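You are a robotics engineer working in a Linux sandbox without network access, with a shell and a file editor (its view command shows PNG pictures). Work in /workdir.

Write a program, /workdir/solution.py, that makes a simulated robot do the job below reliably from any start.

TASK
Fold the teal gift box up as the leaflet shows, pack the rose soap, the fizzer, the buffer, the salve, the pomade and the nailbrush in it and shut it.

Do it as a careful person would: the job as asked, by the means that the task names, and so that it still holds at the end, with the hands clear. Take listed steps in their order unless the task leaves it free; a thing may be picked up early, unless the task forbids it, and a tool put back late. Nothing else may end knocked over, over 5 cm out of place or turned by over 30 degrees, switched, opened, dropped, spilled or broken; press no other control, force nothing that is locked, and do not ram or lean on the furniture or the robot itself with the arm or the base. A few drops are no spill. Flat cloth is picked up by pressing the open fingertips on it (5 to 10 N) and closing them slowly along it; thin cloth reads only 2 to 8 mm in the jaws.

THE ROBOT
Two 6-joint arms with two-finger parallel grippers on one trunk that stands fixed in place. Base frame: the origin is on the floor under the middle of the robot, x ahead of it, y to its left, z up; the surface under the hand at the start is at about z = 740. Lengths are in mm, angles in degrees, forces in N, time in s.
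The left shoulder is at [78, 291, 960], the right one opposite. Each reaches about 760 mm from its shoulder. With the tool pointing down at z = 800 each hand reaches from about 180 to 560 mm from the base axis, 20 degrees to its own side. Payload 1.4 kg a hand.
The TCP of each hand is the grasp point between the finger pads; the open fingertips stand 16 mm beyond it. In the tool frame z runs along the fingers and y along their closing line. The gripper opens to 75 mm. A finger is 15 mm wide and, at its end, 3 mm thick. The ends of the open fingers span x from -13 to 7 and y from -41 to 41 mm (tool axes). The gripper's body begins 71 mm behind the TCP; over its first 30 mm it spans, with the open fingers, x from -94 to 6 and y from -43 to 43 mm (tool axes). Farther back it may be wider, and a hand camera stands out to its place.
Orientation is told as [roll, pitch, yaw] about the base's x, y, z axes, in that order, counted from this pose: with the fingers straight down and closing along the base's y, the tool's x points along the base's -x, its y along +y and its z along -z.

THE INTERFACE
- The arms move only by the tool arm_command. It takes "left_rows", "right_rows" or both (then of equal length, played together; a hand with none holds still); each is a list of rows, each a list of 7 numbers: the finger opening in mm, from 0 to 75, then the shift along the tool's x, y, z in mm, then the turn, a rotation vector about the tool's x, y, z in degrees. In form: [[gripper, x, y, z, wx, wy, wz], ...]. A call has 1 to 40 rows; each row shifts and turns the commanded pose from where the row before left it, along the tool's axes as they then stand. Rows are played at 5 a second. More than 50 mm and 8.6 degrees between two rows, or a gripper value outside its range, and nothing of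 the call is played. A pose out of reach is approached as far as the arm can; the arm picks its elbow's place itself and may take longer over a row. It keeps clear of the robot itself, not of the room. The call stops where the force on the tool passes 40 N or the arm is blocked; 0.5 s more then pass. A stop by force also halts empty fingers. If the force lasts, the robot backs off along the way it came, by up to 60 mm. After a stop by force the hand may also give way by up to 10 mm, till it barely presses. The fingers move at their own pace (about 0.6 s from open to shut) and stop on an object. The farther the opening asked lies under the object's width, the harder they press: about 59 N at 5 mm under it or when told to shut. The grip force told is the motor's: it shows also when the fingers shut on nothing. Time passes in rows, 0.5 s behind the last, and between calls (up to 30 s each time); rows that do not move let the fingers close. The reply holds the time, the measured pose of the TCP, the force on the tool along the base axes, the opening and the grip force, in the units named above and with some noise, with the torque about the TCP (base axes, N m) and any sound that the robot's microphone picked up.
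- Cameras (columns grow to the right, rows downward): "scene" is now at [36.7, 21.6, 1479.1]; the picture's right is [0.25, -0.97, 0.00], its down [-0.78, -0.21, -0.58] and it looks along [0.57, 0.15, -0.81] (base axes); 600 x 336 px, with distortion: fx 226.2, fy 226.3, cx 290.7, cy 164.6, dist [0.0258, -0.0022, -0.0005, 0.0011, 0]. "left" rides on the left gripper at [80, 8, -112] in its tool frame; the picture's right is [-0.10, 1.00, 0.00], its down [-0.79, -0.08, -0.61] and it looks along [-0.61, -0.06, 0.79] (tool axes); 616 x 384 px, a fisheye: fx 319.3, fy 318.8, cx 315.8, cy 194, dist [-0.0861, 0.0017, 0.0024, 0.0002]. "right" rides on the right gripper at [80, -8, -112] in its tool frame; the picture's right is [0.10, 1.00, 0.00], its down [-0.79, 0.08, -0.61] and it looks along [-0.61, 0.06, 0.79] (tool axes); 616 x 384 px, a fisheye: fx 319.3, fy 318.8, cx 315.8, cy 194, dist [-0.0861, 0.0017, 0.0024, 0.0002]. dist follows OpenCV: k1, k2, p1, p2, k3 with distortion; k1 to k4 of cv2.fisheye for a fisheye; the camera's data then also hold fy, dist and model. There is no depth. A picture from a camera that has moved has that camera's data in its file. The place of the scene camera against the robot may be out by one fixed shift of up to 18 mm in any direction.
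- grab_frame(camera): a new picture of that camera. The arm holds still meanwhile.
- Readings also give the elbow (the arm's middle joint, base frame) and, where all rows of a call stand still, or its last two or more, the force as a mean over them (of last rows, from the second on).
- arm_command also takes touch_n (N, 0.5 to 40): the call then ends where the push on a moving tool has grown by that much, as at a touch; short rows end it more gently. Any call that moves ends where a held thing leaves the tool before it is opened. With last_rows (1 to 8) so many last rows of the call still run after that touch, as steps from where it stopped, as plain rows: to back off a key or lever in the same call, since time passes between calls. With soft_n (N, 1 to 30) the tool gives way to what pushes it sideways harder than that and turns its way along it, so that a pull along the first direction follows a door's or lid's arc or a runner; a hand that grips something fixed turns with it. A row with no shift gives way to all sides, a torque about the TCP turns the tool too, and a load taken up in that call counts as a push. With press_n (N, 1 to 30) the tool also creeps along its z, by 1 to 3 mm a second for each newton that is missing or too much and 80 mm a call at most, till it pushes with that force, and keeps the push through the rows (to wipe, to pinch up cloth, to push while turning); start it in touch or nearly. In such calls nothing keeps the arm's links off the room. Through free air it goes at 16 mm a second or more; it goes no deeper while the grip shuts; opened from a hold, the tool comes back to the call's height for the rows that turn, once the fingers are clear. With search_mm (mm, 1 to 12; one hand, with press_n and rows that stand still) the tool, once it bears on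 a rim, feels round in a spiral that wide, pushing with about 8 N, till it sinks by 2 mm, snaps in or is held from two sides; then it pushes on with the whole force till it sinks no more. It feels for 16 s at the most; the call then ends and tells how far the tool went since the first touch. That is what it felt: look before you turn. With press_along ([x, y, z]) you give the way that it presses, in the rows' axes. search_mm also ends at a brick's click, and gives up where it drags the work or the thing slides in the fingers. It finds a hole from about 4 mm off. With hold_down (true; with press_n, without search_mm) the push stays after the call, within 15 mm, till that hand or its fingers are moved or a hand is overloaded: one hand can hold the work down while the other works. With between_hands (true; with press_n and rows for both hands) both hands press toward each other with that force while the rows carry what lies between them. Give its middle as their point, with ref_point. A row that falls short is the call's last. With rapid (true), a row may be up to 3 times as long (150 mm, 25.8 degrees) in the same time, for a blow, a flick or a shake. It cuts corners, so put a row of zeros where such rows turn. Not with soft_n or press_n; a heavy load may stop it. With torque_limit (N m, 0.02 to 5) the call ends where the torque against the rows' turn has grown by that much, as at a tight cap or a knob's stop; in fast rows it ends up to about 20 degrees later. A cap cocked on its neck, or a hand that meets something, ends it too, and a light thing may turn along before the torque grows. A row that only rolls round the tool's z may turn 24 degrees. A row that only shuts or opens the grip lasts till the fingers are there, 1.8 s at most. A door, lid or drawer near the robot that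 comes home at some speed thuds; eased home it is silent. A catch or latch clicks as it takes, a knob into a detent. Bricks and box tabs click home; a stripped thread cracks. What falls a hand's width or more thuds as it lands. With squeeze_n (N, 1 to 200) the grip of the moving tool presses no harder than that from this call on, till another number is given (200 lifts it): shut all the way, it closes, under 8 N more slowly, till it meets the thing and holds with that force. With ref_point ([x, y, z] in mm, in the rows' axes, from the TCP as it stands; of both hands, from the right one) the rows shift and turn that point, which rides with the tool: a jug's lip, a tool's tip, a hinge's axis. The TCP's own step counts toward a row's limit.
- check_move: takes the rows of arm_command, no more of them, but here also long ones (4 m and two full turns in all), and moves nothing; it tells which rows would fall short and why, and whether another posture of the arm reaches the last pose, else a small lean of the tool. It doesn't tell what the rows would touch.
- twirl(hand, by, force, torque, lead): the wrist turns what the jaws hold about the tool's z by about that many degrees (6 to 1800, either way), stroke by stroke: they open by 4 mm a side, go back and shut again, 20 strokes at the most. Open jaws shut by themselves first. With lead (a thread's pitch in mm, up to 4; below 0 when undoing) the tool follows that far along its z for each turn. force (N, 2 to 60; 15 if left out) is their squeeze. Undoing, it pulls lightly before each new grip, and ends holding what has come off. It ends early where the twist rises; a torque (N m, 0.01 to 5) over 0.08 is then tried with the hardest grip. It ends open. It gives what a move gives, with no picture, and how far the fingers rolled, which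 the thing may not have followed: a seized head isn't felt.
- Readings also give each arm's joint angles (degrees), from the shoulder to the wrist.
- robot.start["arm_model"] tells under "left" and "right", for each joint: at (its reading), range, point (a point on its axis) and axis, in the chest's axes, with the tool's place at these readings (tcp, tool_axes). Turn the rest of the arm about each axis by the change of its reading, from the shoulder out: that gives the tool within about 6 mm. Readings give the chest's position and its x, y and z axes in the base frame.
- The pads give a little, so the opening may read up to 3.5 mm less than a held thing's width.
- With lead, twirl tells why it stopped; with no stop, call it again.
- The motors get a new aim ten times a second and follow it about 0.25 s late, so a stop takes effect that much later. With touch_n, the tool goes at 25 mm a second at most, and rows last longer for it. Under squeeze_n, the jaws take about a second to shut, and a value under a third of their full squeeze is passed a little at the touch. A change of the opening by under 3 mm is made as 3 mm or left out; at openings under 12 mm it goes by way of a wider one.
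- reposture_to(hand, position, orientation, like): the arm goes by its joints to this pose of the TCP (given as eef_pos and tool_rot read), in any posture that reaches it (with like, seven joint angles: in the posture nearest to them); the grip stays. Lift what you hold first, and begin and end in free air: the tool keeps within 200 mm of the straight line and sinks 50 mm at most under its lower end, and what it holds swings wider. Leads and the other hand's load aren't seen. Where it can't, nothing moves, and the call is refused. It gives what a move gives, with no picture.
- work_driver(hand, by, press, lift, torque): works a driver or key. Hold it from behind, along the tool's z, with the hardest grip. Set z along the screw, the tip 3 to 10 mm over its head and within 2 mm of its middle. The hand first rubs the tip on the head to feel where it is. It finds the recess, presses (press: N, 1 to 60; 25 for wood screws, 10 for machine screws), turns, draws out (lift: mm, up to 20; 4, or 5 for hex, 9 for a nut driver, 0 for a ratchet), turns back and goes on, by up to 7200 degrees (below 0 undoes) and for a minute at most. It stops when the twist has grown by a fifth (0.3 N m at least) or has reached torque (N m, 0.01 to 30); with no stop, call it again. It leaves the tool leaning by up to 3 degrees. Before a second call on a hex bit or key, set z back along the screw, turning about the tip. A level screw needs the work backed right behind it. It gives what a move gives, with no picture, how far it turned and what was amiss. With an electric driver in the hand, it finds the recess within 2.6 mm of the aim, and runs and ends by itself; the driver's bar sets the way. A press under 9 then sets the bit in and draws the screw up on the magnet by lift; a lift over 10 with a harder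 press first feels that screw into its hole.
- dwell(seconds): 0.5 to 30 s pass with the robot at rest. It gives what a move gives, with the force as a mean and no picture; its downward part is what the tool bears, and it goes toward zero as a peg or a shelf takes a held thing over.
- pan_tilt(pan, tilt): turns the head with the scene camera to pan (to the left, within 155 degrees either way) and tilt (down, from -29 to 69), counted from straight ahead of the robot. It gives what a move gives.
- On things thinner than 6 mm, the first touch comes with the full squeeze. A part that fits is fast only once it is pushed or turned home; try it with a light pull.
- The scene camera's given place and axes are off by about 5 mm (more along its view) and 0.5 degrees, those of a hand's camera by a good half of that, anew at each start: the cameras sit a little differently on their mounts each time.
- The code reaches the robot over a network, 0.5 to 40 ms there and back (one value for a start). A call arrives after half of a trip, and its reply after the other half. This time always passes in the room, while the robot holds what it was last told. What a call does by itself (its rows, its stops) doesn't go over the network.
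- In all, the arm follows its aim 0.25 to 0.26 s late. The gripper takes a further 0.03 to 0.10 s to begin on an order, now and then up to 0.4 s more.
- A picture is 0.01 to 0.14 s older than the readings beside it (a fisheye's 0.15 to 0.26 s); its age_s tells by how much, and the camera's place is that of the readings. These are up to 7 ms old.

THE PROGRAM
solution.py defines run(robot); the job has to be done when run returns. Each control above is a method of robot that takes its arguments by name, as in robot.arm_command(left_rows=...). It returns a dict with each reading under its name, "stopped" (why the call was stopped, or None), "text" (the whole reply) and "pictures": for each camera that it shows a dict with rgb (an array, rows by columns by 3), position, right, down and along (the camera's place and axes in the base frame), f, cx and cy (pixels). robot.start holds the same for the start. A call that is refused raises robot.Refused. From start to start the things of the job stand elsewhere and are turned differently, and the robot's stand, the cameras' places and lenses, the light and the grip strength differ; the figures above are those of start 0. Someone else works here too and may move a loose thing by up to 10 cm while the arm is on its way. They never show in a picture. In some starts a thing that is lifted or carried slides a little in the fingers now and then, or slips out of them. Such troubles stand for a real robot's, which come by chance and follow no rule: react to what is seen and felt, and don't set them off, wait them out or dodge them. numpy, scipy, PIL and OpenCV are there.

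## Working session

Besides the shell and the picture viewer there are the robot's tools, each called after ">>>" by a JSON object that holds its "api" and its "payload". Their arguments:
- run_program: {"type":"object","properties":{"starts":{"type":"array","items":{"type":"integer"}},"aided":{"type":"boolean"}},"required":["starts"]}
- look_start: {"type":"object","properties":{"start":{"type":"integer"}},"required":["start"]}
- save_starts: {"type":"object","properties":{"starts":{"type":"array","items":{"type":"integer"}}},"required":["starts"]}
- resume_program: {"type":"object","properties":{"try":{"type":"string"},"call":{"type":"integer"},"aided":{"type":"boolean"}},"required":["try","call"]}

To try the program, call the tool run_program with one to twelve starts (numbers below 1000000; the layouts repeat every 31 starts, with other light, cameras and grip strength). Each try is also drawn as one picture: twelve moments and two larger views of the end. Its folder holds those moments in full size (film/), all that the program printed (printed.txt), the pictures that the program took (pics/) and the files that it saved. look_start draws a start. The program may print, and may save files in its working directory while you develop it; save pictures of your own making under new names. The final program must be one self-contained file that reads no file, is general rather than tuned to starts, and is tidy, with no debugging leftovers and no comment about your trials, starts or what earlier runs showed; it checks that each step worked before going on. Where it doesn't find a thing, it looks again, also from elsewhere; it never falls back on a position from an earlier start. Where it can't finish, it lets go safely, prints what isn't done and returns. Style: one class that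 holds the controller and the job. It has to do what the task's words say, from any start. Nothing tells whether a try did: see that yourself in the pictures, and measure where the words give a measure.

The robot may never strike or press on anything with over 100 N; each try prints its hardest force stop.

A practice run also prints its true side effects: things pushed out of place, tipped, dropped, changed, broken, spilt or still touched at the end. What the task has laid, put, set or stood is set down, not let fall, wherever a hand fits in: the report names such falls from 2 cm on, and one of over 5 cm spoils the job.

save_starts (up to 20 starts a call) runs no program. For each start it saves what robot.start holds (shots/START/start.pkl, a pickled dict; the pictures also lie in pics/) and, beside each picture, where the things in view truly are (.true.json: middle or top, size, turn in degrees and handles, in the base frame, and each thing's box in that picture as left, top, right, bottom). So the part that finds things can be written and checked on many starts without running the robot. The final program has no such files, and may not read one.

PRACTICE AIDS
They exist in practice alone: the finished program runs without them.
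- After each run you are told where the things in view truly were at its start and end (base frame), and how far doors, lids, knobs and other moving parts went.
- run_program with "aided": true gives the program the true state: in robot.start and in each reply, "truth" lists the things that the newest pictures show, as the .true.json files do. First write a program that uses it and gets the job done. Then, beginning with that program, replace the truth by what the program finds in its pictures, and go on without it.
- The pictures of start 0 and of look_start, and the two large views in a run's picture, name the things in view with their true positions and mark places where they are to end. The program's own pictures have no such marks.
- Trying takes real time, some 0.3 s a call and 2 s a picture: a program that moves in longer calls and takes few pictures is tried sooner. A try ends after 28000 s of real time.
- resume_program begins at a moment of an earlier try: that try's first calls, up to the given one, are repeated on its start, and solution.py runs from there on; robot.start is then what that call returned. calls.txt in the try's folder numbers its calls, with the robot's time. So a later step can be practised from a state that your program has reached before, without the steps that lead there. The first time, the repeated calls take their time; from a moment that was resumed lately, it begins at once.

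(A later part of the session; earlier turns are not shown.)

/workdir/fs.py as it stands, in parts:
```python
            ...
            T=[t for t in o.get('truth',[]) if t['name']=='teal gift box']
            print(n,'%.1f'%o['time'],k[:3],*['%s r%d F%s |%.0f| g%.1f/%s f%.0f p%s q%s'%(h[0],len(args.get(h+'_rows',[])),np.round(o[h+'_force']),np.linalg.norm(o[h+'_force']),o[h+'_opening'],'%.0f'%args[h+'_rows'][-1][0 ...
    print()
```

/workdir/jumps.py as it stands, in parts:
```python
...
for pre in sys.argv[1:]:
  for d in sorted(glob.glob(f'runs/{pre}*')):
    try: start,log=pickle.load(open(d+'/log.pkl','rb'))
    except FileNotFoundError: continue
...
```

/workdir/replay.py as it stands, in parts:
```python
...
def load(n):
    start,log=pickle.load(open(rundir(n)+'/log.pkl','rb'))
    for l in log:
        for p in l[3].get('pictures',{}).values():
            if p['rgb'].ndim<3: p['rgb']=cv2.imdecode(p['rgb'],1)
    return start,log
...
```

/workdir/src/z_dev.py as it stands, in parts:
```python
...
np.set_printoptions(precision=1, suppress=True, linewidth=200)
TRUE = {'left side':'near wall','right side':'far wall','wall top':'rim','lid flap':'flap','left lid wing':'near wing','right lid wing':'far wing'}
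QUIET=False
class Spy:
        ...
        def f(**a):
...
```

```bash
cd /workdir && grep -c "stops so far" runs/089*/trace.txt | tr '\n' ' '; grep -h "^mishaps" runs/089*/trace.txt | cut -c1-200; python3 - <<'EOF'
import ast,difflib
def norm(p):
    t=ast.parse(open(p).read()); return ast.unparse(t).split('\n')
a=norm('runs/089_start32/solution.py'); b=norm('runs/091_start152/solution.py')
for l in difflib.unified_diff(a,b,n=0,lineterm=''):
    if not l.startswith('@@'): print(l[:170])
EOF
```

```text
runs/089_start32/trace.txt:0 runs/089_start34/trace.txt:0 runs/089_start36/trace.txt:0 runs/089_start37/trace.txt:0 runs/089_start40/trace.txt:0 runs/089_start42/trace.txt:0 runs/089_start45/trace.txt:0 runs/089_start46/trace.txt:0 runs/089_start50/trace.txt:0 runs/089_start52/trace.txt:0 runs/089_start53/trace.txt:0 runs/089_start90/trace.txt:0 mishaps []
mishaps []
mishaps [(108, 'check_hold: the pomade is not held'), (126, 'inspect: the pomade is not where '), (153, 'check_hold: the pomade is not held'), (171, 'inspect: the pomade is not where '), (190, 'inspec
mishaps []
mishaps []
mishaps [(95, 'inspect: the pomade is not where '), (213, 'plan_pinch: the far wall is out of r'), (224, 'plan_pinch: the far wall is out of r'), (235, 'plan_pinch: the far wall is out of r'), (246, '
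mishaps [(948, 'check_hold: the nailbrush is not hel')]
mishaps [(718, 'lock_tabs: the tabs do not click ho'), (1360, 'shut: the lid does not stay sh')]
mishaps [(954, 'check_hold: the nailbrush is not hel')]
mishaps []
mishaps [(277, 'slide_blank: the blank does not slide'), (1002, 'inspect: the nailbrush is not whe'), (1121, 'check_hold: the nailbrush is not hel'), (1144, 'find_items: the nailbrush cannot be '), (1
mishaps [(245, 'plan_pinch: the far wall is out of r'), (256, 'plan_pinch: the far wall is out of r'), (267, 'plan_pinch: the far wall is out of r'), (278, 'plan_pinch: the far wall is out of r'), (28
--- 
+++ 
-ITEMS = [('rose soap', 52, 34, 20, False, (0, -29), (0.19, 0.13, 0.21, 0.3), 0.33), ('fizzer', 36, 36, 20, False, (54, -35), (0.12, -0.02, 0.36, 0.32), 0.33), ('salve', 
+ITEMS = [('rose soap', 52, 34, 20, False, (0, -29), (0.19, 0.13, 0.21, 0.3), 0.33), ('fizzer', 36, 36, 20, False, (54, -35), (0.12, -0.02, 0.36, 0.32), 0.33), ('salve', 
-STATIONS = {'far wall': (375, 55, -40), 'near wall': (410, 113, -40), 'ears': (375, 45, -10), 'front wall': (380, 80, -10), 'far wing': (400, 60, -105), 'near wing': (40
+STATIONS = {'far wall': (372, 52, -44), 'near wall': (410, 113, -40), 'ears': (375, 45, -10), 'front wall': (380, 80, -10), 'far wing': (400, 60, -105), 'near wing': (40
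-def fit_item(view, item, spot, others, edge):
+def fit_item(view, item, spot, others, edge, boxed):
-        ground = np.median(colour[known | (known.mean() < 0.4)], 0)
+        ground = np.median(colour[known | (known.mean() < (0.4 if boxed else 0.1))], 0)
+        self.nudge = 0.0
-
-    def force(self, hand):
-        """The push at the tool's working point, from how far each joint trails its command."""
-        arm = self.arms[hand]
-        q = self.joints(hand) + arm.bend
-        p, R, places, axes = forward_kinematics(hand, q)
-        levers = np.cross(axes, p + R @ arm.point - places) / 1000
-        lag = np.degrees(levers) / (JOINT_STIFFNESS * JOINT_FRICTION)[:, None]
-        return np.linalg.pinv(lag) @ ((inverse_kinematics(hand, *arm.command) - q) / JOINT_FRICTION)
-        """Take in a reply.  A stop by force can come at any time; it resets both hands' commands."""
+        """Take in a reply.  A stop by force can come with any; it resets both hands' commands."""
-        count, labels, stats, _ = cv2.connectedComponentsWithStats(np.uint8(view.teal > 0.5))
+        labels = cv2.connectedComponents(np.uint8(view.teal > 0.5))[1]
-        most.update({name: 92 if name in ('back wall', 'lid') else 120 for name in names})
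+        most.update(dict.fromkeys(names, 120))
+            shut = {'back wall': 92, 'lid': min(181 - fit.angles['back wall'], 97)}
-            for angle in np.arange(-32.0 * (name in EARS), most[name] + 1, 4.0):
+            for angle in np.arange(shut.get(name, most[name]), -33 if name in EARS else -2, -4.0):
-    def look(self, hand, *changed):
+    def look(self, hand, *changed, least=0.6):
-        if fit.quality < 0.6:
+        if fit.quality < least:
-                x = self.spheres(hand, q)[:-12, 0]
-                if x.max() < 530 and x.min() > 150 and (self.headroom(hand, q, 55.0, EDGES.points) > 0):
+                x, room = (self.spheres(hand, q)[:-12, 0], self.headroom(hand, q, 55.0, EDGES.points))
+                if x.max() < 530 and x.min() > 150 and (room > 0):
-        return frame(np.diag([1.0, mirror, 1.0]), [x, y * mirror, TABLE])
+        return frame(np.diag([1.0, mirror, 1.0]), [x, y * mirror + self.nudge, TABLE])
-                    box = frame(turn(twist * t) @ start[:3, :3], (start + (goal - start) * t)[:3, 3])
+                    middle = start[:3, 3] * (1 - t) + goal[:3, 3] * t
+                    box = frame(turn(twist * t) @ start[:3, :3], middle)
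-    def plan_pinch(self, hand, name, goal, liked=EZ):
-        """The pinch, among places along a crease, in which the hand can roll farthest."""
+    def pinches(self, hand, name, goal, skew):
+        """The pinches within reach along a crease, with the hand askew to it by some degrees."""
-        plans = []
-        for shift, side, twist in product(range(-36, 37, 18), (tangent, -tangent), (0, -0.5, 0.5)):
+        for shift, way, twist in product(range(-36, 37, 18), (1, -1), (0, -0.5, 0.5)):
-                plan = SimpleNamespace(panel=panel, angle=angle, side=side, twist=twist, roll=roll)
+                plan = SimpleNamespace(panel=panel, angle=angle, twist=twist, roll=roll)
+                plan.side = turn(skew * EZ) @ tangent * way
-                    plan.merit = roll + room + 0.1 * min(worst, 20) + 5 * side @ liked
+                    plan.merit = roll + room + 0.1 * min(worst, 20)
-                    plans.append(plan)
+                    yield plan
-        if not plans:
-            raise RuntimeError(f'the {name} is out of reach')
-        return max(plans, key=lambda plan: plan.merit)
+
+    def plan_pinch(self, hand, name, goal, liked):
+        """The pinch in which the hand can roll farthest, rather with its camera on a liked side."""
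+        for skew in (0, 4, -4, 9, -9):
+            plans = list(self.pinches(hand, name, goal, skew))
+            if plans:
+                return max(plans, key=lambda plan: plan.merit + 5 * plan.side @ liked)
+        self.nudge = np.clip(self.nudge + 14 * SIDE[hand], -42, 42)
+        raise RuntimeError(f'the {name} is out of reach')
+        if self.in_box(hand)[2] > 24:
+            self.reach(hand, *pose(-84, 13, 0, -17), opening=17.0, step=2.0)
+            self.insist(hand, 9.0, 7.0)
+            self.reach(hand, *pose(-83, 13, 0, -9), opening=0.0, push=-EZ, step=2.0)
-        self.look(front, 'lid', 'flap')
+        self.look(front, 'lid', 'flap', least=0.45)
+    def boxed(self, points):
+        """Whether points of the table lie within the tray's walls."""
+        inside = abs((points - self.box[:2, 3]) @ self.box[:2, :2]) < [96, 80]
+        return bool(self.locked) and inside.all()
+
+    def match(self, view, item, spot, others):
+        return fit_item(view, item, spot, others, self.table.edge, self.boxed(spot))
+
-        """With both arms out of the way, find the table and the items that are not packed yet."""
+        """Find the table and the items that are not packed yet.  Gives those that are missing."""
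+        for item in self.items:
+            if item.packed:
+                item.spot = place(self.box, item.seat)[:2]
+        floor = place(self.box, list(product((-52, 0, 52), (-32, 32), [0])))[:, :2]
+            if not missing:
+                break
+            if self.locked:
+                matches += product([6.0], floor, missing)
-                if item in missing and free and (unlikeness < 6):
-                    score, spot, yaw = fit_item(view, item, spot, placed, self.table.edge)
-                    if score > 0.75 * item.match:
-                        item.spot, item.yaw = (spot, yaw)
+                if item in missing and free and (unlikeness <= 6):
+                    score, *found = self.match(view, item, spot, placed)
+                    if score > 0.28 + 0.008 * unlikeness:
+                        item.spot, item.yaw = found
-            if not missing:
-                return
-        raise RuntimeError(f'the {missing[0].name} cannot be found')
+        return missing
-        score, spot, yaw = fit_item(view, item, item.spot, self.others(item), self.table.edge)
+        score, *found = self.match(view, item, item.spot, self.others(item))
-        item.spot, item.yaw = (spot, yaw)
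+        item.spot, item.yaw = found
-        """How a hand best takes an item to a spot, at any yaw if none is given; None if it can't."""
+        """How a hand best takes an item to a spot, if it can; at any yaw if none is given."""
-                merit = min(take.merit, give.merit) - 0.15 * abs(pitch - 8) - 0.3 * span
+                plan = SimpleNamespace(take=take, give=give, across=across, span=span)
+                plan.merit = min(take.merit, give.merit) - 0.15 * abs(pitch - 8) - 0.3 * span
-                    plans.append((merit, SimpleNamespace(take=take, give=give, across=across, span=span)))
-        return max(plans, key=lambda entry: entry[0], default=(0, None))[1]
+                    plans.append(plan)
+        return max(plans, key=lambda plan: plan.merit, default=None)
+        item.spot, item.yaw = (p[:2], plan.give.heading - plan.across)
-        item.spot, item.yaw = (p[:2], plan.give.heading - plan.across)
-        poses = [self.box] + [self.station(name) for name in ('far wall', 'near wall', 'ears')]
-        area = cv2.convexHull(np.float32([place(T, EDGES.points)[:, :2] for T in poses]).reshape(-1, 2))
+        poses = [self.station(name) for name in ('far wall', 'near wall', 'ears')]
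+        poses += [] if self.locked else [self.box]
+        area = cv2.convexHull(np.float32(np.vstack([place(T, EDGES.points)[:, :2] for T in poses])))
-        merit = np.minimum(free - item.length / 2, 32) - 0.05 * abs(spots[:, 1]) + 0.01 * spots[:, 0]
+        merit = np.minimum(free - item.length / 2, 32) + abs(spots) @ [0.01, -0.05]
-        return self.swept([item.spot])[0] < item.length / 2 + 16 or reach > 488 or item.spot[0] < 312
+        covered = self.swept([item.spot])[0] < item.length / 2 + 16
+        return (covered or reach > 488 or item.spot[0] < 312) and (not self.is_in(item))
-        """Set aside the items that lie where the blank must slide, or too far or near to pack."""
+        """Set aside the items that lie where the box must slide, or too far or near to pack."""
-            self.find_items()
+            for item in self.find_items():
+                raise RuntimeError(f'the {item.name} cannot be found')
-    def on_floor(self, box, item, spot, yaw):
-        """Whether an item at a spot lies within the box's walls."""
-        corners = spot + item_outline(item, yaw) - box[:2, 3]
-        return (abs(corners @ box[:2, :2]) < [96, 80]).all()
+    def uncover(self):
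+        """Draw the tray back from items that its lid hides or hems in, and set them aside."""
+        self.slide_tray('flap')
+        self.clear_table()
+        self.slide_tray('packing')
+        """Put an item into a free slot.  Tells if a hand could reach both."""
-        slots, plan = (list(self.free_slots(item, yaw))[:30:2], None)
+        slots = list(self.free_slots(item, yaw))[:30:2]
-                break
-        item.packed = self.on_floor(self.box, item, item.spot, item.yaw)
-        if not item.packed:
-            if not plan:
-                self.set_aside(item)
-            raise RuntimeError(f'the {item.name} is not in the box')
+                return True
+        return False
+
+    def is_in(self, item):
+        return item.packed or self.boxed(item.spot + item_outline(item, item.yaw))
-        self.find_items()
+        if self.find_items():
+            self.uncover()
-            if not item.packed:
+            if not self.is_in(item) and (not self.pack_item(item)):
+                if self.in_the_way(item):
+                    self.uncover()
+                else:
+                    self.set_aside(item)
+            if not self.is_in(item):
+                raise RuntimeError(f'the {item.name} is not in the box')
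+            item.packed, item.seat = (True, place(np.linalg.inv(self.box), [*item.spot, TABLE]))
-        self.worked = set()
+        self.worked, self.nudge = (set(), 0.0)
-            except (RuntimeError, ValueError, cv2.error) as mishap:
+            except Exception as mishap:
+    def force(self, hand):
+        """The push at the tool's working point, from how far each joint trails its command."""
+        arm = self.arms[hand]
+        q = self.joints(hand) + arm.bend
+        p, R, places, axes = forward_kinematics(hand, q)
+        levers = np.cross(axes, p + R @ arm.point - places) / 1000
+        lag = np.degrees(levers) / (JOINT_STIFFNESS * JOINT_FRICTION)[:, None]
+        return np.linalg.pinv(lag) @ ((inverse_kinematics(hand, *arm.command) - q) / JOINT_FRICTION)
+
-    def look(s, h, *c):
+    def look(s, h, *c, **k):
-            return super().look(h, *c)
+            return super().look(h, *c, **k)
-        super().find_items()
-        if not QUIET or not hasattr(s, 'told'):
-            s.told = 1
-            print(' items', s.robot.n, 'edge%.0f' % s.table.edge, *[s.miss(i) for i in s.items if not i.packed])
+        keep(s, str(s.robot.n))
+        m = super().find_items()
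+        print(' items', s.robot.n, 'edge%.0f' % s.table.edge, *[s.miss(i) if i not in m else i.name + ' MISSING' for i in s.items if not i.packed])
+        return m
-    marks[name] = pickle.dumps({**{k: v for k, v in d.__dict__.items() if k not in ('robot', 'fit', 'misfit')}, 'n': d.robot.n})
+    marks[name] = pickle.dumps({**{k: v for k, v in d.__dict__.items() if k not in ('robot', 'fit', 'misfit')}, 'n': d.robot.n, 'items': [SimpleNamespace(**vars(i)) for 
+    if 'items' in st:
+        for i, o in zip(d.items, st.pop('items')):
+            i.__dict__.update({k: v for k, v in vars(o).items() if k in ('spot', 'yaw', 'packed', 'seat')})
+            if i.packed and (not hasattr(i, 'seat')):
+                i.seat = place(np.linalg.inv(st['box']), [*i.spot, TABLE])
```

```bash
cd /workdir && cat ri.py; python3 ri.py 091; python3 ri.py 089; sed -n 140,346p src/e_tray.py
```

```text
import glob,pickle,re,sys
from types import SimpleNamespace
for d in sorted(sum([glob.glob(f'runs/{a}*') for a in sys.argv[1:]],[])):
    try: M=pickle.load(open(d+'/marks.pkl','rb')); st=pickle.loads(M['front'])
    except Exception as e: continue
    A=st['angles']; t=open(d+'/trace.txt').read()
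    t=t[t.index('== front'):]; t=t[:t.index('== lid') if '== lid' in t else None]
    L=[l for l in t.split('\n') if ' roll_in ' in l]
    F=[int(re.search(r'F \S+ \S+ (\S+)',l)[1]) for l in L]
    K=[int(re.search(r'F \S+ \S+ (\S+)',l)[1]) for l in t.split('\n') if ' lock_tabs ' in l]
    print(d[5:],*['%.0f'%A[k] for k in('far wall','near wall','far front ear','near front ear','inner wall')],'| n',len(L),'Fmax',min(F,default=0),'| lock',len(K),min(K,default=0),'MISHAP'*t.count('MISHAP'))
091_start124 80 70 78 77 61 | n 25 Fmax -20 | lock 9 -21 
091_start128 82 78 77 79 56 | n 47 Fmax -10 | lock 43 -35 MISHAPMISHAP
091_start129 79 80 78 77 55 | n 20 Fmax -15 | lock 11 -26 
091_start134 78 77 77 76 59 | n 20 Fmax -15 | lock 16 -24 
091_start135 79 77 78 76 55 | n 21 Fmax -13 | lock 12 -27 
091_start141 82 79 82 75 57 | n 20 Fmax -10 | lock 12 -26 
091_start144 81 75 77 76 60 | n 35 Fmax -15 | lock 33 -33 MISHAP
091_start147 78 77 77 76 58 | n 32 Fmax -14 | lock 36 -32 MISHAP
091_start148 79 78 77 80 57 | n 32 Fmax -9 | lock 45 -35 MISHAP
091_start150 79 77 77 77 57 | n 19 Fmax -12 | lock 12 -28 
091_start154 79 77 77 78 64 | n 20 Fmax -12 | lock 10 -21 
089_start32 80 78 77 75 56 | n 18 Fmax -11 | lock 12 -23 
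089_start34 80 77 77 77 57 | n 18 Fmax -14 | lock 13 -25 
089_start36 79 74 77 76 61 | n 21 Fmax -17 | lock 11 -24 
089_start37 78 77 77 77 58 | n 20 Fmax -13 | lock 12 -22 
089_start40 79 78 78 79 57 | n 19 Fmax -15 | lock 10 -21 
089_start45 80 78 78 77 58 | n 20 Fmax -13 | lock 15 -25 
089_start46 79 76 77 79 57 | n 29 Fmax -11 | lock 36 -34 MISHAP
089_start50 81 77 77 77 59 | n 18 Fmax -12 | lock 15 -28 
089_start52 83 79 77 77 57 | n 18 Fmax -10 | lock 12 -21 
089_start53 80 72 76 78 60 | n 23 Fmax -19 | lock 12 -28 
            if abs(self.in_box(hand)[1] + 77.5) > 4:
                break
        self.lift(hand, 80)

    def take_tray(self, station, height):
        """Take the tray by its front wall and slide it to a station."""
        hand, arm, goal = self.front_hand, self.arms[self.front_hand], self.station(station)
        self.hover(hand, *self.rolled(-78, 85, 0), opening=32.0)
        self.look(hand)
        self.reach(hand, *self.rolled(-78, height, 0), step=8.0)
        self.settle(hand, 2.0)
        self.grip(hand, 0.0, 25.0)
        arm.box, self.box = goal @ np.linalg.inv(self.box) @ arm.box, goal
        self.reach(hand, *self.rolled(-78, height, 0), push=-2 * EZ, step=6.0)
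        self.look(hand)

    def leave_tray(self):
        self.move(self.front_hand, push=0 * EZ)
        self.grip(self.front_hand, 30.0)
        self.lift(self.front_hand, 90)

    def slide_tray(self, station):
        if abs((self.box - self.station(station)) * [200, 200, 0, 1]).max() > 10:
            self.park(self.lid_hand)
            self.take_tray(station, 33)
            self.leave_tray()
        self.park(self.front_hand)

    def fold_lid_edges(self):
        """Fold the wings and the flap; a second round mends what the first has disturbed."""
        for name, rest, limit in LID_EDGES * 2:
            if self.angles[name] < rest - 7:
                self.slide_tray(name)
                self.fold(self.lid_hand, name, rest, limit)

    def tuck_back_ears(self):
        """Push the back ears right in: while they stick out they jam the back wall."""
        hand = self.lid_hand
        self.move(self.front_hand, push=-15 * EZ)
        for name, way in (("far back ear", 1), ("near back ear", -1)):
            slant = np.array([0.25 + 0.25 * way, -0.3, -1]), -EX
            self.hover(hand, [48 * way, 118, 80], *slant, opening=0.0)
            self.look(hand, name)
            if self.angles[name] < 86:
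                self.add_reach(hand, [48 * way, 118, 28], *slant, step=8.0)
                self.add_reach(hand, [48 * way, 80, 28], *slant, step=6.0)
                self.add_reach(hand, [58 * way, 48, 28], *slant, step=6.0)
                self.reach(hand, [85 * way, 30, 28], *slant, push=3 * way * EX, step=4.0)
                self.add_reach(hand, [55 * way, 50, 28], *slant, push=0 * EX, step=8.0)
                self.lift(hand, 85)
                self.look(hand, name)
            if self.angles[name] < 84:
                raise RuntimeError(f"the {name} does not stay in")
        self.move(self.front_hand, push=0 * EZ)

    def raise_back_wall(self):
        """Tilt the tray to get a finger under the lid, and push the back wall up with it."""
        holder, hand = self.front_hand, self.lid_hand
        self.worked.add("back wall")
        if self.angles["back wall"] > 20:
            return
        self.park(hand)
        self.take_tray("lid", 18)
        self.tuck_back_ears()
        self.hover(hand, *self.rolled(325, 75, -60), opening=0.0)
        self.look(hand)
        self.reach(holder, *self.rolled(-85, 19, 22), step=5.0)
        self.add_reach(hand, *self.rolled(310, 33, -60), step=10.0)
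        self.reach(hand, *self.rolled(240, 33, -60), step=10.0)
        self.add_reach(hand, *self.rolled(236, 72, -60), step=5.0)
        self.reach(holder, *self.rolled(-78, 18, 0), step=5.0)
        self.move(holder, push=-12 * EZ)
        for back, lid, distance, roll, force in (
            (35, 12, 120, -60, 1),
            (48, 13, 100, -65, 1),
            (60, 8, 50, -65, 2),
            (70, 3, 10, -62, 3),
            (90, 0, 10, -58, 4),
        ):
            pose = self.rolled(*self.outside("lid", distance, 3, back_wall=back, lid=lid), roll)
            self.reach(hand, *pose, push=turn(back * EX) @ EZ * force, step=6.0)
        for back, distance, clear in ((50, 20, 3), (34, 60, 3), (26, 135, 10), (26, 195, 20)):
            pose = self.rolled(*self.outside("lid", distance, clear, back_wall=back, lid=0), -68)
            self.add_reach(hand, *pose, push=0 * EZ, step=8.0)
        self.play()
        self.leave_tray()
        self.angles.update({"back wall": 34.0, "lid": 0.0})
        self.look(holder, "back wall")
        if self.angles["back wall"] <= 20:
            raise RuntimeError("the back wall does not stay up")

    def bring_lid_over(self):
        """Push the lid most of the way over, with the other hand on the rim to steady the box.

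        The back wall has to be up before the wings come down; so a lid that has a set from an
        earlier fold is pushed near its crease at first.
        """
        front, hand = self.front_hand, self.lid_hand
        self.hover(front, *self.rolled(-85, 85, 50, -6), opening=0.0)
        self.look(front)
        self.reach(front, *self.rolled(-79, 60, 50, -6), step=8.0)
        self.settle(front, 2.0)
        self.reach(front, *self.rolled(-79, 52, 50, -6), push=-5 * EZ, step=1.5)
        self.reach(front, *self.rolled(-79, 52, 50, -6), push=2 * EY - 18 * EZ, step=4.0)
        if self.angles["lid"] < 20:
            distances, start = (135, 132, 126, 120, 115, 110), self.outside("lid", 195, 20)
        else:
            distances, start = (15, 10, 10, 20, 50, 105), self.outside("lid", 70, 45)
        self.hover(hand, *self.rolled(*start, -68), opening=0.0)
        self.reach(hand, *self.rolled(*self.outside("lid", distances[0] + 10, 15), -68))
        for distance, back, lid, roll, force in zip(
            distances,
            np.maximum([54, 72, 90, 91, 91, 91], self.angles["back wall"]),
            np.maximum([0, 5, 15, 32, 48, 64], self.angles["lid"]),
            (-68, -64, -58, -48, -40, -35),
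            (0, 1, 1, 1, 1.5, 2),
        ):
            y, z = self.outside("lid", distance, 1, back_wall=back, lid=lid)
            push = turn((back + lid) * EX) @ EZ * force * 170 / (distance + 50)
            self.reach(hand, *self.rolled(y, z, roll), push=push, step=5.0)
            if np.linalg.norm(self.in_box(hand)[1:] - [y, z]) > 14:
                raise RuntimeError("the lid catches on something")
        self.move(front, push=0 * EZ)
        self.add_reach(front, *self.rolled(-85, 62, 55), step=4.0)
        self.add_reach(front, *self.rolled(-120, 75, 55), step=8.0)
        self.add_reach(front, *self.rolled(-125, 125, 35))
        self.reach(front, *self.rolled(-125, 130, 35, x=-45.0), opening=75.0)
        self.angles.update({"back wall": 90.0, "lid": 64.0})
        self.look(front, "lid", "flap", least=0.45)
        if not 17 < self.lid_gape() < 34:
            raise RuntimeError("the lid does not come over")

    def add_fork(self, lid, flap, slope, force, above=0.0):
        """Queue a move of the front hand with one finger on the lid and the other on its flap."""
        y, z = self.outside("flap", 20, 1, back_wall=90, lid=lid, flap=flap)
        gap = (20 * sin(flap) - 2.5 * cos(flap) + CARD) / sin(slope)
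        push = force * np.array([0, sin(lid), -cos(lid)]) - min(force, 0.5) * EZ
        pose = self.rolled(y, z + above, slope + lid - 90, -gap)
        self.add_reach(self.front_hand, *pose, opening=gap, push=push, step=4.0)

    def tuck_flap(self):
        """Bend the flap in against a finger behind the box, and lower it behind the front wall.

        The flap is left springy, because it is its pressure on that wall that keeps the lid shut.
        """
        front, back = self.front_hand, self.lid_hand
        lid, flap = 90 - self.lid_gape(), self.angles["flap"]
        self.grip(front, 32.0, 60.0)
        self.add_reach(front, *self.rolled(-120, 125, 35))
        self.add_fork(lid, flap, 42, 0, above=18.0)
        self.play()
        self.settle(front)
        self.add_fork(67, flap, 42, 0.5)
        self.play()
        self.lift(back, 125)
        self.add_reach(back, *self.rolled(105, 80, -50))
        self.add_reach(back, *self.rolled(100, 42, -55), step=8.0)
        self.reach(back, *self.rolled(86, 42, -55), step=3.0)
        above, height = 0.0, self.outside("flap", 20, back_wall=90, lid=71, flap=100)[1]
        for force in np.arange(1.0, 12.0, 0.7):
            self.add_fork(70, min(62 + 14 * force, 106), min(40 + 4 * force, 52), force, above)
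            self.move(back, push=-force * self.box[:3, 1], step=0.5)
            _, y, z = self.in_box(front)
            above += 0.6 * (height - z)
            if force > 3 and np.hypot(self.in_box(back)[1] - 2.7 - y, z - 50.5) < 152 + force / 3:
                self.add_fork(78, 106, 52, force, above / 2)
                self.play()
                if self.in_box(front)[2] < 66:
                    break
        else:
            raise RuntimeError("the flap does not go in")
        self.add_line(back, push=0 * EY, step=1.5)
        for roll, gap in ((30, 30), (18, 31), (8, 33), (8, 50)):
            self.add_reach(front, *self.rolled(-50, 76, roll, gap), opening=gap, push=-EZ, step=5.0)
        self.press_lid()
        self.reach(back, *self.rolled(125, 75, -50))

    def press_lid(self):
        hand = self.front_hand
        self.reach(hand, *self.rolled(-52, 51, 8, 50), push=-2 * EZ, step=3.0)
        self.insist(hand, 8.0)
        self.lift(hand, 110)
        self.angles.update({"back wall": 88.0, "lid": 92.0, "flap": 88.0})

    def lid_gape(self):
        """By how many degrees the lid is open."""
        return 180.0 - self.angles["back wall"] - self.angles["lid"]

    def shut(self):
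        self.worked |= {"back wall", "lid"}
        if self.lid_gape() > 14:
            self.slide_tray("lid")
            self.square_rim()
            self.bring_lid_over()
            self.tuck_flap()
        self.park(self.lid_hand)
        for _ in range(3):
            self.hover(self.front_hand, *self.rolled(-52, 110, 8, 50), opening=50.0)
            self.wait(3.0)
            self.look(self.front_hand, "lid")
            if self.lid_gape() < 2.5:
                return self.park(self.front_hand)
            if self.lid_gape() > 14:
                break
            self.press_lid()
        raise RuntimeError("the lid does not stay shut")
```

```bash
cd /workdir && for s in 144 147; do echo == $s; sed -n '/== front/,/== lid_edges/p' runs/091_start$s/trace.txt | grep -v raise_front | grep -v release | cut -c1-130 | sed -e 's/roll_in/ri/; s/lock_tabs/lt/; s/inner wall/iw/; s/front wall/fw/; s/ front ear/fe/g' | awk 'NR>9' | head -62 | awk 'NR<16 || NR>33'; done
```

```text
== 144
 . 597 ri r at 43 -45 63 e 1 2 3 F -0 1 -9 g49/47 f1 iw=78 farfe=95 fw=91 far wall=77
 . 599 ri r at 43 -43 61 e 1 4 3 F -0 -0 -10 g46/47 f2 iw=83 rim=4
 . 601 ri r at 43 -44 57 e 1 3 3 F -0 0 -12 g46/45 f2 iw=85 farfe=96
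 . 603 ri r at 43 -43 56 e 1 4 4 F -0 0 -13 g43/44 f1 iw=86 far wall=79 rim=6
 . 605 ri r at 43 -44 54 e 1 5 4 F -0 -0 -14 g43/42 f2 iw=88
 . 607 ri r at 43 -44 52 e 1 6 4 F -0 -1 -15 g41/41 f4 iw=92 far wall=80
 . 609 ri r at 43 -45 50 e 1 7 2 F -0 -1 -15 g40/39 f1 iw=94
 . 611 ri r at 43 -49 41 e 1 4 -8 F -0 -1 -12 g37/37 f1 farfe=90 iw=109 rim=12 far wall=82
 . 613 ri r at 42 -53 35 e 0 5 -13 F -0 -2 -11 g32/32 f4 iw=115 rim=16 far wall=84
 . 615 ri r at 44 -57 34 e 2 3 -14 F -0 -1 -12 g30/30 f1 iw=119
 . 617 ri r at 44 -57 31 e 2 3 -17 F -0 -2 -12 g30/30 f1 iw=121 rim=17
 . 619 ri r at 45 -55 25 e 3 3 12 F -1 -0 -3 g30/31 f2 far wall=85 iw=126
 . 620 ri r at 43 -84 25 e 1 -1 12 F -1 1 -6 g22/20 f15 rim=27
 . 621 ri r at 44 -85 25 e 3 -2 12 F -0 1 -5 g17/14 f18 rim=37 far wall=87
 . 622 ri r at 44 -85 25 e 2 -2 12 F -0 1 -4 g12/9 f21 iw=124 rim=47
 . 646 grip r at 44 -85 24 e 2 -2 11 F -0 0 -4 g13/13 f0 
 . 647 grip r at 44 -85 25 e 2 -2 12 F -0 0 -5 g12/0 f10 
 . 648 lt l at -75 -77 50 e -5 0 -1 F -0 -2 -26 g0/0 f8 
 . 650 grip r at 44 -85 25 e 2 -2 12 F -0 0 -5 g12/13 f10 
 . 651 grip r at 44 -85 25 e 2 -2 12 F -0 0 -5 g12/0 f10 
 . 652 lt l at -76 -77 48 e -6 1 -4 F -0 -2 -27 g0/0 f8 
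 . 654 grip r at 44 -85 25 e 2 -2 12 F -0 0 -5 g12/13 f9 
 . 655 grip r at 44 -85 25 e 2 -2 12 F -0 0 -5 g12/0 f8 
 . 656 lt l at -76 -77 48 e -6 1 -4 F -0 -2 -28 g0/0 f8 
 . 658 grip r at 44 -85 25 e 2 -2 12 F -0 0 -5 g12/13 f9 
 . 659 grip r at 44 -85 25 e 2 -2 12 F -0 0 -5 g12/0 f9 
 . 660 lt l at -76 -77 47 e -6 1 -4 F -0 -1 -29 g0/0 f9 
 . 662 grip r at 44 -85 25 e 2 -2 12 F -0 0 -5 g12/13 f9 
 . 663 grip r at 44 -85 25 e 2 -2 12 F -0 0 -5 g12/0 f8 
 . 664 lt l at -77 -77 47 e -6 0 -4 F -0 -1 -30 g0/0 f9 
 . 666 grip r at 44 -85 24 e 2 -2 11 F -0 0 -5 g12/13 f8 
 . 667 grip r at 44 -85 24 e 2 -2 11 F -0 0 -5 g12/0 f8 
 . 668 lt l at -77 -77 48 e -6 0 -4 F -0 -2 -31 g0/0 f9 
 . 670 grip r at 44 -85 24 e 2 -2 11 F -0 0 -5 g12/13 f8 
 . 671 grip r at 44 -85 24 e 2 -2 11 F -0 0 -5 g12/0 f8 
 . 672 lt l at -77 -77 48 e -6 0 -4 F -0 -1 -32 g0/0 f8 iw=105
 . 674 grip r at 44 -85 24 e 2 -2 11 F -0 0 -5 g12/13 f8 
 . 675 grip r at 44 -85 24 e 2 -2 11 F -0 0 -5 g12/0 f8 
 . 676 lt l at -77 -77 47 e -6 0 -5 F -0 -1 -33 g0/0 f8 
 . 678 grip r at 44 -85 24 e 2 -2 11 F -0 0 -5 g11/13 f7 
 . 679 grip r at 44 -85 24 e 2 -2 11 F -0 0 -5 g11/0 f7 
 . 680 lt l at -77 -78 47 e -6 -0 -5 F -0 -1 -33 g0/0 f9 
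 . 682 grip r at 44 -85 24 e 2 -2 11 F -0 0 -5 g11/13 f7 
Could not front: the tabs do not click home
== 147
 . 574 ri r at 42 -43 61 e -0 4 2 F -0 -0 -9 g46/47 f2 rim=4 iw=81 farfe=99 fw=92 far wall=78
 . 576 ri r at 42 -43 58 e -0 4 2 F -0 0 -10 g46/46 f1 iw=85
 . 578 ri r at 42 -44 56 e 0 3 4 F -0 0 -13 g46/44 f2 iw=87 far wall=79 rim=6
 . 580 ri r at 42 -43 55 e 0 6 4 F -0 -0 -13 g43/42 f1 iw=89
 . 582 ri r at 42 -45 52 e 0 5 4 F -0 -0 -14 g43/41 f2 iw=92 far wall=81
 . 584 ri r at 42 -52 39 e -0 0 -9 F -1 -1 -10 g39/39 f2 iw=114 farfe=90 rim=11 fw=90 far wall=83
L . 587 ri r at 42 -55 33 e -0 3 -15 F -0 -2 -8 g31/32 f2 iw=120 rim=16 far wall=85
 . 589 ri r at 43 -55 29 e 1 3 16 F -1 0 -6 g31/31 f2 iw=123 rim=17
 . 590 ri r at 42 -84 28 e -0 -1 15 F -1 1 -7 g22/20 f17 iw=126 rim=25 far wall=86
 . 591 ri r at 43 -84 28 e 1 -1 15 F -0 1 -6 g17/14 f18 rim=36
 . 592 ri r at 43 -84 28 e 1 -1 15 F -0 0 -5 g12/9 f25 iw=124 rim=46
 . 593 ri r at 43 -85 27 e 1 -2 14 F -0 1 -5 g10/5 f27 rim=52
 . 594 grip r at 43 -85 27 e 1 -2 14 F -0 1 -5 g8/0 f51 rim=56
 . 595 ri r at 43 -84 23 e 1 0 10 F -1 0 -5 g18/17 f2 iw=120 rim=45
 . 596 insist r at 43 -83 18 e 1 1 5 F -1 0 -7 g18/17 f2 
 . 622 lt l at -76 -78 50 e -5 -1 -1 F -0 -1 -25 g0/0 f12 
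 . 624 grip r at 43 -84 19 e 1 -1 6 F 0 0 -2 g12/13 f8 
 . 625 grip r at 43 -84 19 e 1 -1 6 F 0 0 -2 g12/0 f8 
 . 626 lt l at -76 -78 48 e -5 -0 -3 F -0 -1 -27 g0/0 f11 
 . 628 grip r at 43 -84 19 e 1 -1 6 F 0 0 -2 g12/13 f8 
 . 629 grip r at 43 -84 19 e 1 -1 6 F 0 0 -2 g12/0 f8 
 . 630 lt l at -76 -79 48 e -6 -1 -3 F -0 -1 -27 g0/0 f11 
 . 632 grip r at 43 -84 19 e 1 -1 6 F 0 0 -2 g12/13 f7 
 . 633 grip r at 43 -84 19 e 1 -1 6 F 0 0 -2 g12/0 f7 
 . 634 lt l at -76 -78 48 e -5 -1 -3 F -0 -1 -28 g0/0 f11 
 . 636 grip r at 43 -84 19 e 1 -1 6 F 0 0 -2 g12/13 f7 
 . 637 grip r at 43 -84 19 e 1 -1 6 F 0 0 -2 g12/0 f7 
 . 638 lt l at -77 -79 48 e -6 -2 -3 F -0 -0 -29 g0/0 f12 
 . 640 grip r at 43 -84 19 e 1 -1 6 F 0 0 -2 g12/13 f7 
 . 641 grip r at 43 -84 19 e 1 -1 6 F 0 0 -2 g12/0 f6 
 . 642 lt l at -77 -79 48 e -6 -2 -3 F -0 -1 -30 g0/0 f11 
 . 644 grip r at 43 -84 19 e 1 -1 6 F 0 0 -2 g12/13 f6 
 . 645 grip r at 43 -84 19 e 1 -1 6 F 0 0 -2 g12/0 f6 
 . 646 lt l at -77 -79 48 e -6 -2 -3 F -0 -0 -31 g0/0 f12 
 . 648 grip r at 43 -84 19 e 1 -1 6 F 0 0 -2 g12/13 f6 iw=107
 . 649 grip r at 43 -84 19 e 1 -1 6 F 0 0 -2 g12/0 f6 
 . 650 lt l at -77 -79 48 e -6 -2 -3 F -0 -0 -32 g0/0 f12 
 . 652 grip r at 43 -84 19 e 1 -1 6 F 0 0 -2 g12/13 f6 
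 . 653 grip r at 43 -84 19 e 1 -1 6 F 0 0 -2 g12/0 f6 
 . 654 lt l at -77 -79 48 e -6 -2 -3 F -0 -0 -32 g0/0 f11 
 . 656 grip r at 43 -85 19 e 1 -2 6 F 0 0 -2 g11/13 f6 
Could not front: the tabs do not click home

 MISHAP 656 the tabs do not click home [('fold_front', 1477), ('lt', 1460)]
```

```bash
cd /workdir && cat > lt.py <<'EOF'
"""lt.py prefix... : each lock_tabs episode"""
import glob,pickle,sys,re,numpy as np
from types import SimpleNamespace
for pre in sys.argv[1:]:
  for d in sorted(glob.glob(f'runs/{pre}*')):
    try: start,log=pickle.load(open(d+'/log.pkl','rb'))
    except FileNotFoundError: continue
    L={n:o for n,k,a,o in log}
    tr=open(d+'/trace.txt').read().split('\n')
    eps=[];prev=None
    for l in tr:
        m=re.search(r'\. (\d+) (\w+) (.) at (\S+) (\S+) (\S+) e .* F \S+ \S+ (\S+) g(\d+)/(\d+) f(\d+)',l)
        if not m: continue
        if m[2]=='roll_in' and (not eps or eps[-1]): eps.append([])
        if m[2]=='lock_tabs' and prev and prev[2]=='grip' and int(m[7])<-9: eps[-1].append((int(m[1]),prev,m))
        prev=m
    def ang(n):
        T={t['name'][14:]:t['now'] for t in L[n].get('truth',[]) if 'now' in t}
        return T
    for e in eps:
        if not e: continue
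        h='right' if e[0][1][3]=='r' else 'left'
        s=''
        for n,p,m in (e if len(e)<7 else e[:5]+e[-1:]):
            T=ang(n+1); c=sum(L[k]['text'].count('click') for k in(n,n+1,n+2) if k in L)
            s+=' [%s g%.1f %s+%s%s]'%(m[7][1:],L[n+1][h+'_opening'],'%.0f'%T['wall top'] if 'wall top' in T else '?','%.0f'%T['inner wall'] if 'inner wall' in T else '?','C'*c)
        T=ang(e[0][0]-1)
        print(d[5:].replace('start',''),'z'+e[0][1][6],'w%.0f,%.0f'%(T.get('left side',0),T.get('right side',0)),len(e),s)
EOF
python3 lt.py 089 091
```

```text
089_32 z25 w88,88 3  [17 g8.7 61+119] [20 g8.5 64+116] [23 g8.5 73+108CC]
089_34 z26 w88,88 3  [18 g8.7 60+119] [22 g8.7 65+114] [25 g8.7 76+105CC]
089_36 z19 w88,88 3  [18 g9.0 61+119] [22 g8.7 65+115] [24 g9.0 70+110CC]
089_37 z21 w88,88 2  [18 g9.0 60+119] [22 g9.0 71+109CC]
089_40 z20 w88,88 2  [17 g8.4 59+121] [21 g9.2 71+109CC]
089_45 z24 w88,88 3  [19 g8.8 60+119] [22 g8.3 60+119] [25 g8.6 73+107CC]
089_46 z28 w88,88 12  [18 g8.8 60+119] [22 g8.5 64+116] [25 g11.9 70+103] [27 g11.9 70+104] [28 g11.6 70+104] [33 g8.5 63+116]
089_46 z17 w88,88 2  [16 g8.8 61+119] [19 g9.2 71+109CC]
089_50 z24 w88,88 5  [18 g8.7 60+119] [22 g8.4 65+115] [25 g8.7 71+109] [26 g8.7 71+109] [28 g8.7 72+109CC]
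089_52 z23 w88,88 2  [18 g8.7 60+119] [21 g9.0 71+109CC]
089_53 z19 w88,88 5  [17 g8.3 59+120] [21 g8.7 67+113] [24 g10.7 70+107] [26 g10.7 70+107] [28 g9.2 72+108CC]
091_124 z21 w88,88 2  [18 g8.9 61+119] [21 g9.1 72+108CC]
091_128 z16 w88,88 12  [19 g8.5 59+120] [23 g9.0 63+117] [26 g13.9 72+102] [27 g13.9 72+102] [29 g13.9 72+102] [33 g10.3 70+109]
091_128 z15 w88,88 3  [19 g8.5 60+119] [23 g9.2 69+111] [25 g9.0 71+109CC]
091_129 z17 w88,88 3  [19 g8.4 59+120] [23 g9.0 65+114] [26 g8.6 75+105CC]
091_134 z17 w88,88 3  [19 g8.1 59+121] [21 g9.2 63+116] [24 g9.2 71+109CC]
091_135 z17 w88,88 4  [20 g8.7 60+119] [23 g8.5 65+115] [26 g10.6 70+108] [27 g9.0 71+109CC]
091_141 z24 w88,88 4  [18 g8.2 59+121] [22 g9.0 71+110] [25 g9.8 70+109] [26 g9.0 71+109CC]
091_144 z24 w88,88 12  [17 g8.9 60+119] [21 g8.4 64+115] [24 g11.9 70+104] [26 g11.9 70+104] [27 g11.9 70+104] [33 g11.3 70+106]
091_144 z18 w88,88 4  [17 g8.9 61+119] [21 g10.0 70+109] [24 g8.9 70+110] [25 g8.9 71+109CC]
091_147 z18 w88,88 12  [16 g8.7 60+120] [20 g9.1 64+116] [23 g12.2 69+106] [25 g12.2 69+106] [27 g11.8 69+106] [32 g11.4 70+107]
091_147 z18 w88,88 4  [17 g8.7 61+118] [21 g12.5 70+105] [24 g12.2 70+106] [26 g9.1 73+107CC]
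091_148 z19 w88,88 12  [17 g8.3 59+121] [21 g8.6 65+114] [24 g10.6 70+108] [25 g10.2 70+108] [27 g10.2 70+108] [35 g10.4 70+108]
091_148 z18 w88,88 6  [17 g9.0 61+119] [23 g8.6 67+113] [25 g10.7 70+108] [27 g10.7 70+108] [29 g10.6 70+108] [30 g9.1 73+107CC]
091_150 z22 w88,88 5  [18 g8.8 60+119] [21 g8.5 65+115] [24 g11.8 70+106] [26 g10.1 70+108] [28 g9.0 71+109CC]
091_154 z15 w88,88 2  [17 g9.0 60+119] [21 g8.6 71+110CC]
```

```bash
cd /workdir && sh='s/roll_in/ri/; s/lock_tabs/lt/; s/inner wall/iw/; s/front wall/fw/; s/ front ear/fe/g'; grep -E " (60[0-9]|61[01]) " runs/091_start128/trace.txt | sed -e "$sh" | cut -c1-140; echo; grep -E "rim=|square_rim|^==" runs/091_start154/trace.txt | sed -n '/== lid_edges/,$p' | sed -e "$sh" | cut -c1-150; grep -B8 "== lid_edges" runs/091_start154/trace.txt | cut -c1-130; echo; grep -B5 -A1 "MISHAP 528" runs/091_start141/trace.txt | cut -c1-250; echo; grep -B4 -A12 "MISHAP 1109" runs/091_start129/trace.txt | grep -v release | cut -c1-200; for d in runs/091*; do echo -n "$(grep -o "'rim': [0-9]*" $d/trace.txt) "; done
```

```text
 . 601 ri r at 42 -58 35 e 0 1 -13 F -0 -2 -10 g32/31 f0 far wall=84 iw=121 rim=13
 . 603 ri r at 42 -60 33 e -0 0 -15 F -1 -2 -10 g32/30 f1 iw=123
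 . 605 ri r at 49 -57 12 e 7 1 -1 F -1 -0 2 g36/31 f17 iw=130 box=388,-11,y2,t0 rim=10 far wall=86
 . 606 ri r at 50 -84 12 e 8 -1 -2 F -2 1 -1 g35/20 f26 
 . 607 ri r at 50 -83 12 e 8 0 -1 F -1 0 0 g33/14 f27 rim=15
 . 608 ri r at 50 -81 12 e 8 2 -1 F -1 0 1 g31/9 f24 rim=20
 . 609 ri r at 50 -80 12 e 8 3 -1 F -1 0 1 g29/5 f25 iw=128 rim=23
 . 610 grip r at 50 -84 12 e 8 -1 -1 F -1 1 1 g21/0 f44 iw=126 rim=37
 MISHAP 611 the iw does not lie flat [('fold_front', 1476), ('ri', 1431)]

== lid_edges 719 . 720 take_tray r at -2 -79 85 e -2 -1 -0 F -0 -0 -0 g32/32 f0 
 . 729 grip r at -3 -78 31 e -2 -2 -1 F 0 -0 2 g30/30 f0 rim=81
== back_wall 888 . 890 take_tray r at 1 -79 86 e 1 -1 1 F 0 0 -1 g33/32 f0 
 . 930 grip r at -1 -79 15 e -1 -1 -3 F -0 -0 -0 g30/30 f0 rim=78
== pack 933 . 935 take_tray r at 0 -79 85 e 0 -1 -0 F -0 -0 -1 g33/32 f0 
 . 944 grip r at -0 -77 33 e 2 -2 -0 F -1 1 -2 g30/30 f0 rim=76
== shut 1103 . 1104 take_tray r at 5 -76 97 e 5 2 4 F -0 0 -3 g33/32 f0 
 . 1113 grip r at -0 -80 32 e -0 -1 -0 F 0 -1 1 g30/30 f0 rim=74
 . 1116 square_rim r at -0 -79 80 e -0 -1 -0 F 0 1 -4 g0/0 f0 
 . 1119 square_rim r at 0 -78 61 e 0 -1 1 F 0 1 -4 g0/0 f0 
 . 1120 square_rim r at -0 -78 55 e 0 -0 5 F 1 1 -11 g0/0 f0 
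 . 1121 square_rim r at -1 -77 53 e -0 0 4 F 0 1 -21 g0/0 f0 
 . 1122 square_rim r at -3 -77 51 e -2 1 1 F 0 1 -27 g0/0 f1 rim=79 iw=100
 . 1123 square_rim r at -4 -77 49 e -3 1 -0 F -0 0 -31 g0/0 f1 rim=81 iw=98 far wall=89
 . 1124 square_rim r at -5 -77 47 e -3 1 -3 F -0 -0 -33 g0/0 f1 rim=84
 . 1125 square_rim r at -1 -78 84 e 0 0 2 F -0 -0 1 g0/0 f0 iw=96
== end 1165
 . 713 square_rim r at 1 -78 60 e 1 -1 -0 F -0 -1 3 g0/0 f39 
 . 714 square_rim r at 1 -77 54 e 1 1 4 F 0 1 -9 g0/0 f40 
 . 715 square_rim r at -1 -75 52 e -0 2 3 F 0 0 -18 g0/0 f40 
 . 716 square_rim r at -3 -77 50 e -2 1 0 F 0 0 -25 g0/0 f40 
 . 717 square_rim r at -4 -77 48 e -3 1 -2 F -0 -0 -29 g0/0 f40 
 . 718 square_rim r at -5 -76 45 e -4 2 -4 F -0 -1 -31 g0/0 f40 rim=83 inner wall=96
 . 719 square_rim r at -2 -78 82 e -0 1 1 F -0 -1 2 g0/0 f40 

== lid_edges 719 . 720 take_tray r at -2 -79 85 e -2 -1 -0 F -0 -0 -0 g32/32 f0 

 look 527 r q0.97 near front ear~-24(75) box=319,-22,y-10,t0
  !! 528 right hand out of reach, approached as far as the arm can: row 15 (row 15: the arm would meet the robot's body; short by 4.0 mm and 2.0 degrees) | stops so far: 1 | stopped in row 15 (right hand): the arm was blocked (arm near the robot's bo
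 . 528 add_line r at -82 -104 62 e 0 0 0 F -0 0 -0 g70/70 f0 
Could not ears: stopped in row 15 (right hand): the arm was blocked (arm near the robot's body); the commanded pose is now the measured one

 MISHAP 528 stopped in row 15 (right hand): the arm was blocked (arm near the robot's body); the comma [('fold_ear', 1331), ('add_reach', 862), ('add_line', 717), ('heed', 742)]
 . 529 release r at -82 -104 61 e -0 -0 -0 F 0 -0 0 g70/70 f0 

 . 1106 shut l at 0 -53 110 e 0 -1 0 F 0 -1 2 g50/50 f0 
 look 1109 l q0.63 lid~77(40) 
Could not shut: the box is not where it was

 MISHAP 1109 the box is not where it was [('shut', 1691), ('look', 2114), ('look', 1021)]
 F389,98/0 . 1118 take_tray l at -2 -78 84 e -2 0 -1 F -0 0 -3 g32/32 f0 
 look 1120 l q0.86 
 . 1121 take_tray l at -5 -77 33 e -5 1 -0 F -0 0 -2 g32/32 f0 
 . 1122 take_tray l at -4 -81 30 e -4 -3 -3 F 0 -0 1 g32/32 f0 
 . 1123 take_tray l at 0 -77 33 e 1 1 0 F 1 -0 3 g32/32 f0 
 . 1124 grip l at 3 -76 35 e 3 2 2 F 0 -0 3 g9/0 f31 box=382,90,y-180,t0
 . 1125 take_tray l at 3 -81 34 e 3 -3 1 F -1 1 -2 g9/0 f31 box=384,80,y-179,t0
 look 1127 l q1.00 
'rim': 89 'rim': 89 'rim': 89 'rim': 89 'rim': 89 'rim': 89 'rim': 89 'rim': 88 'rim': 89 'rim': 88 'rim': 0 'rim': 84 
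```

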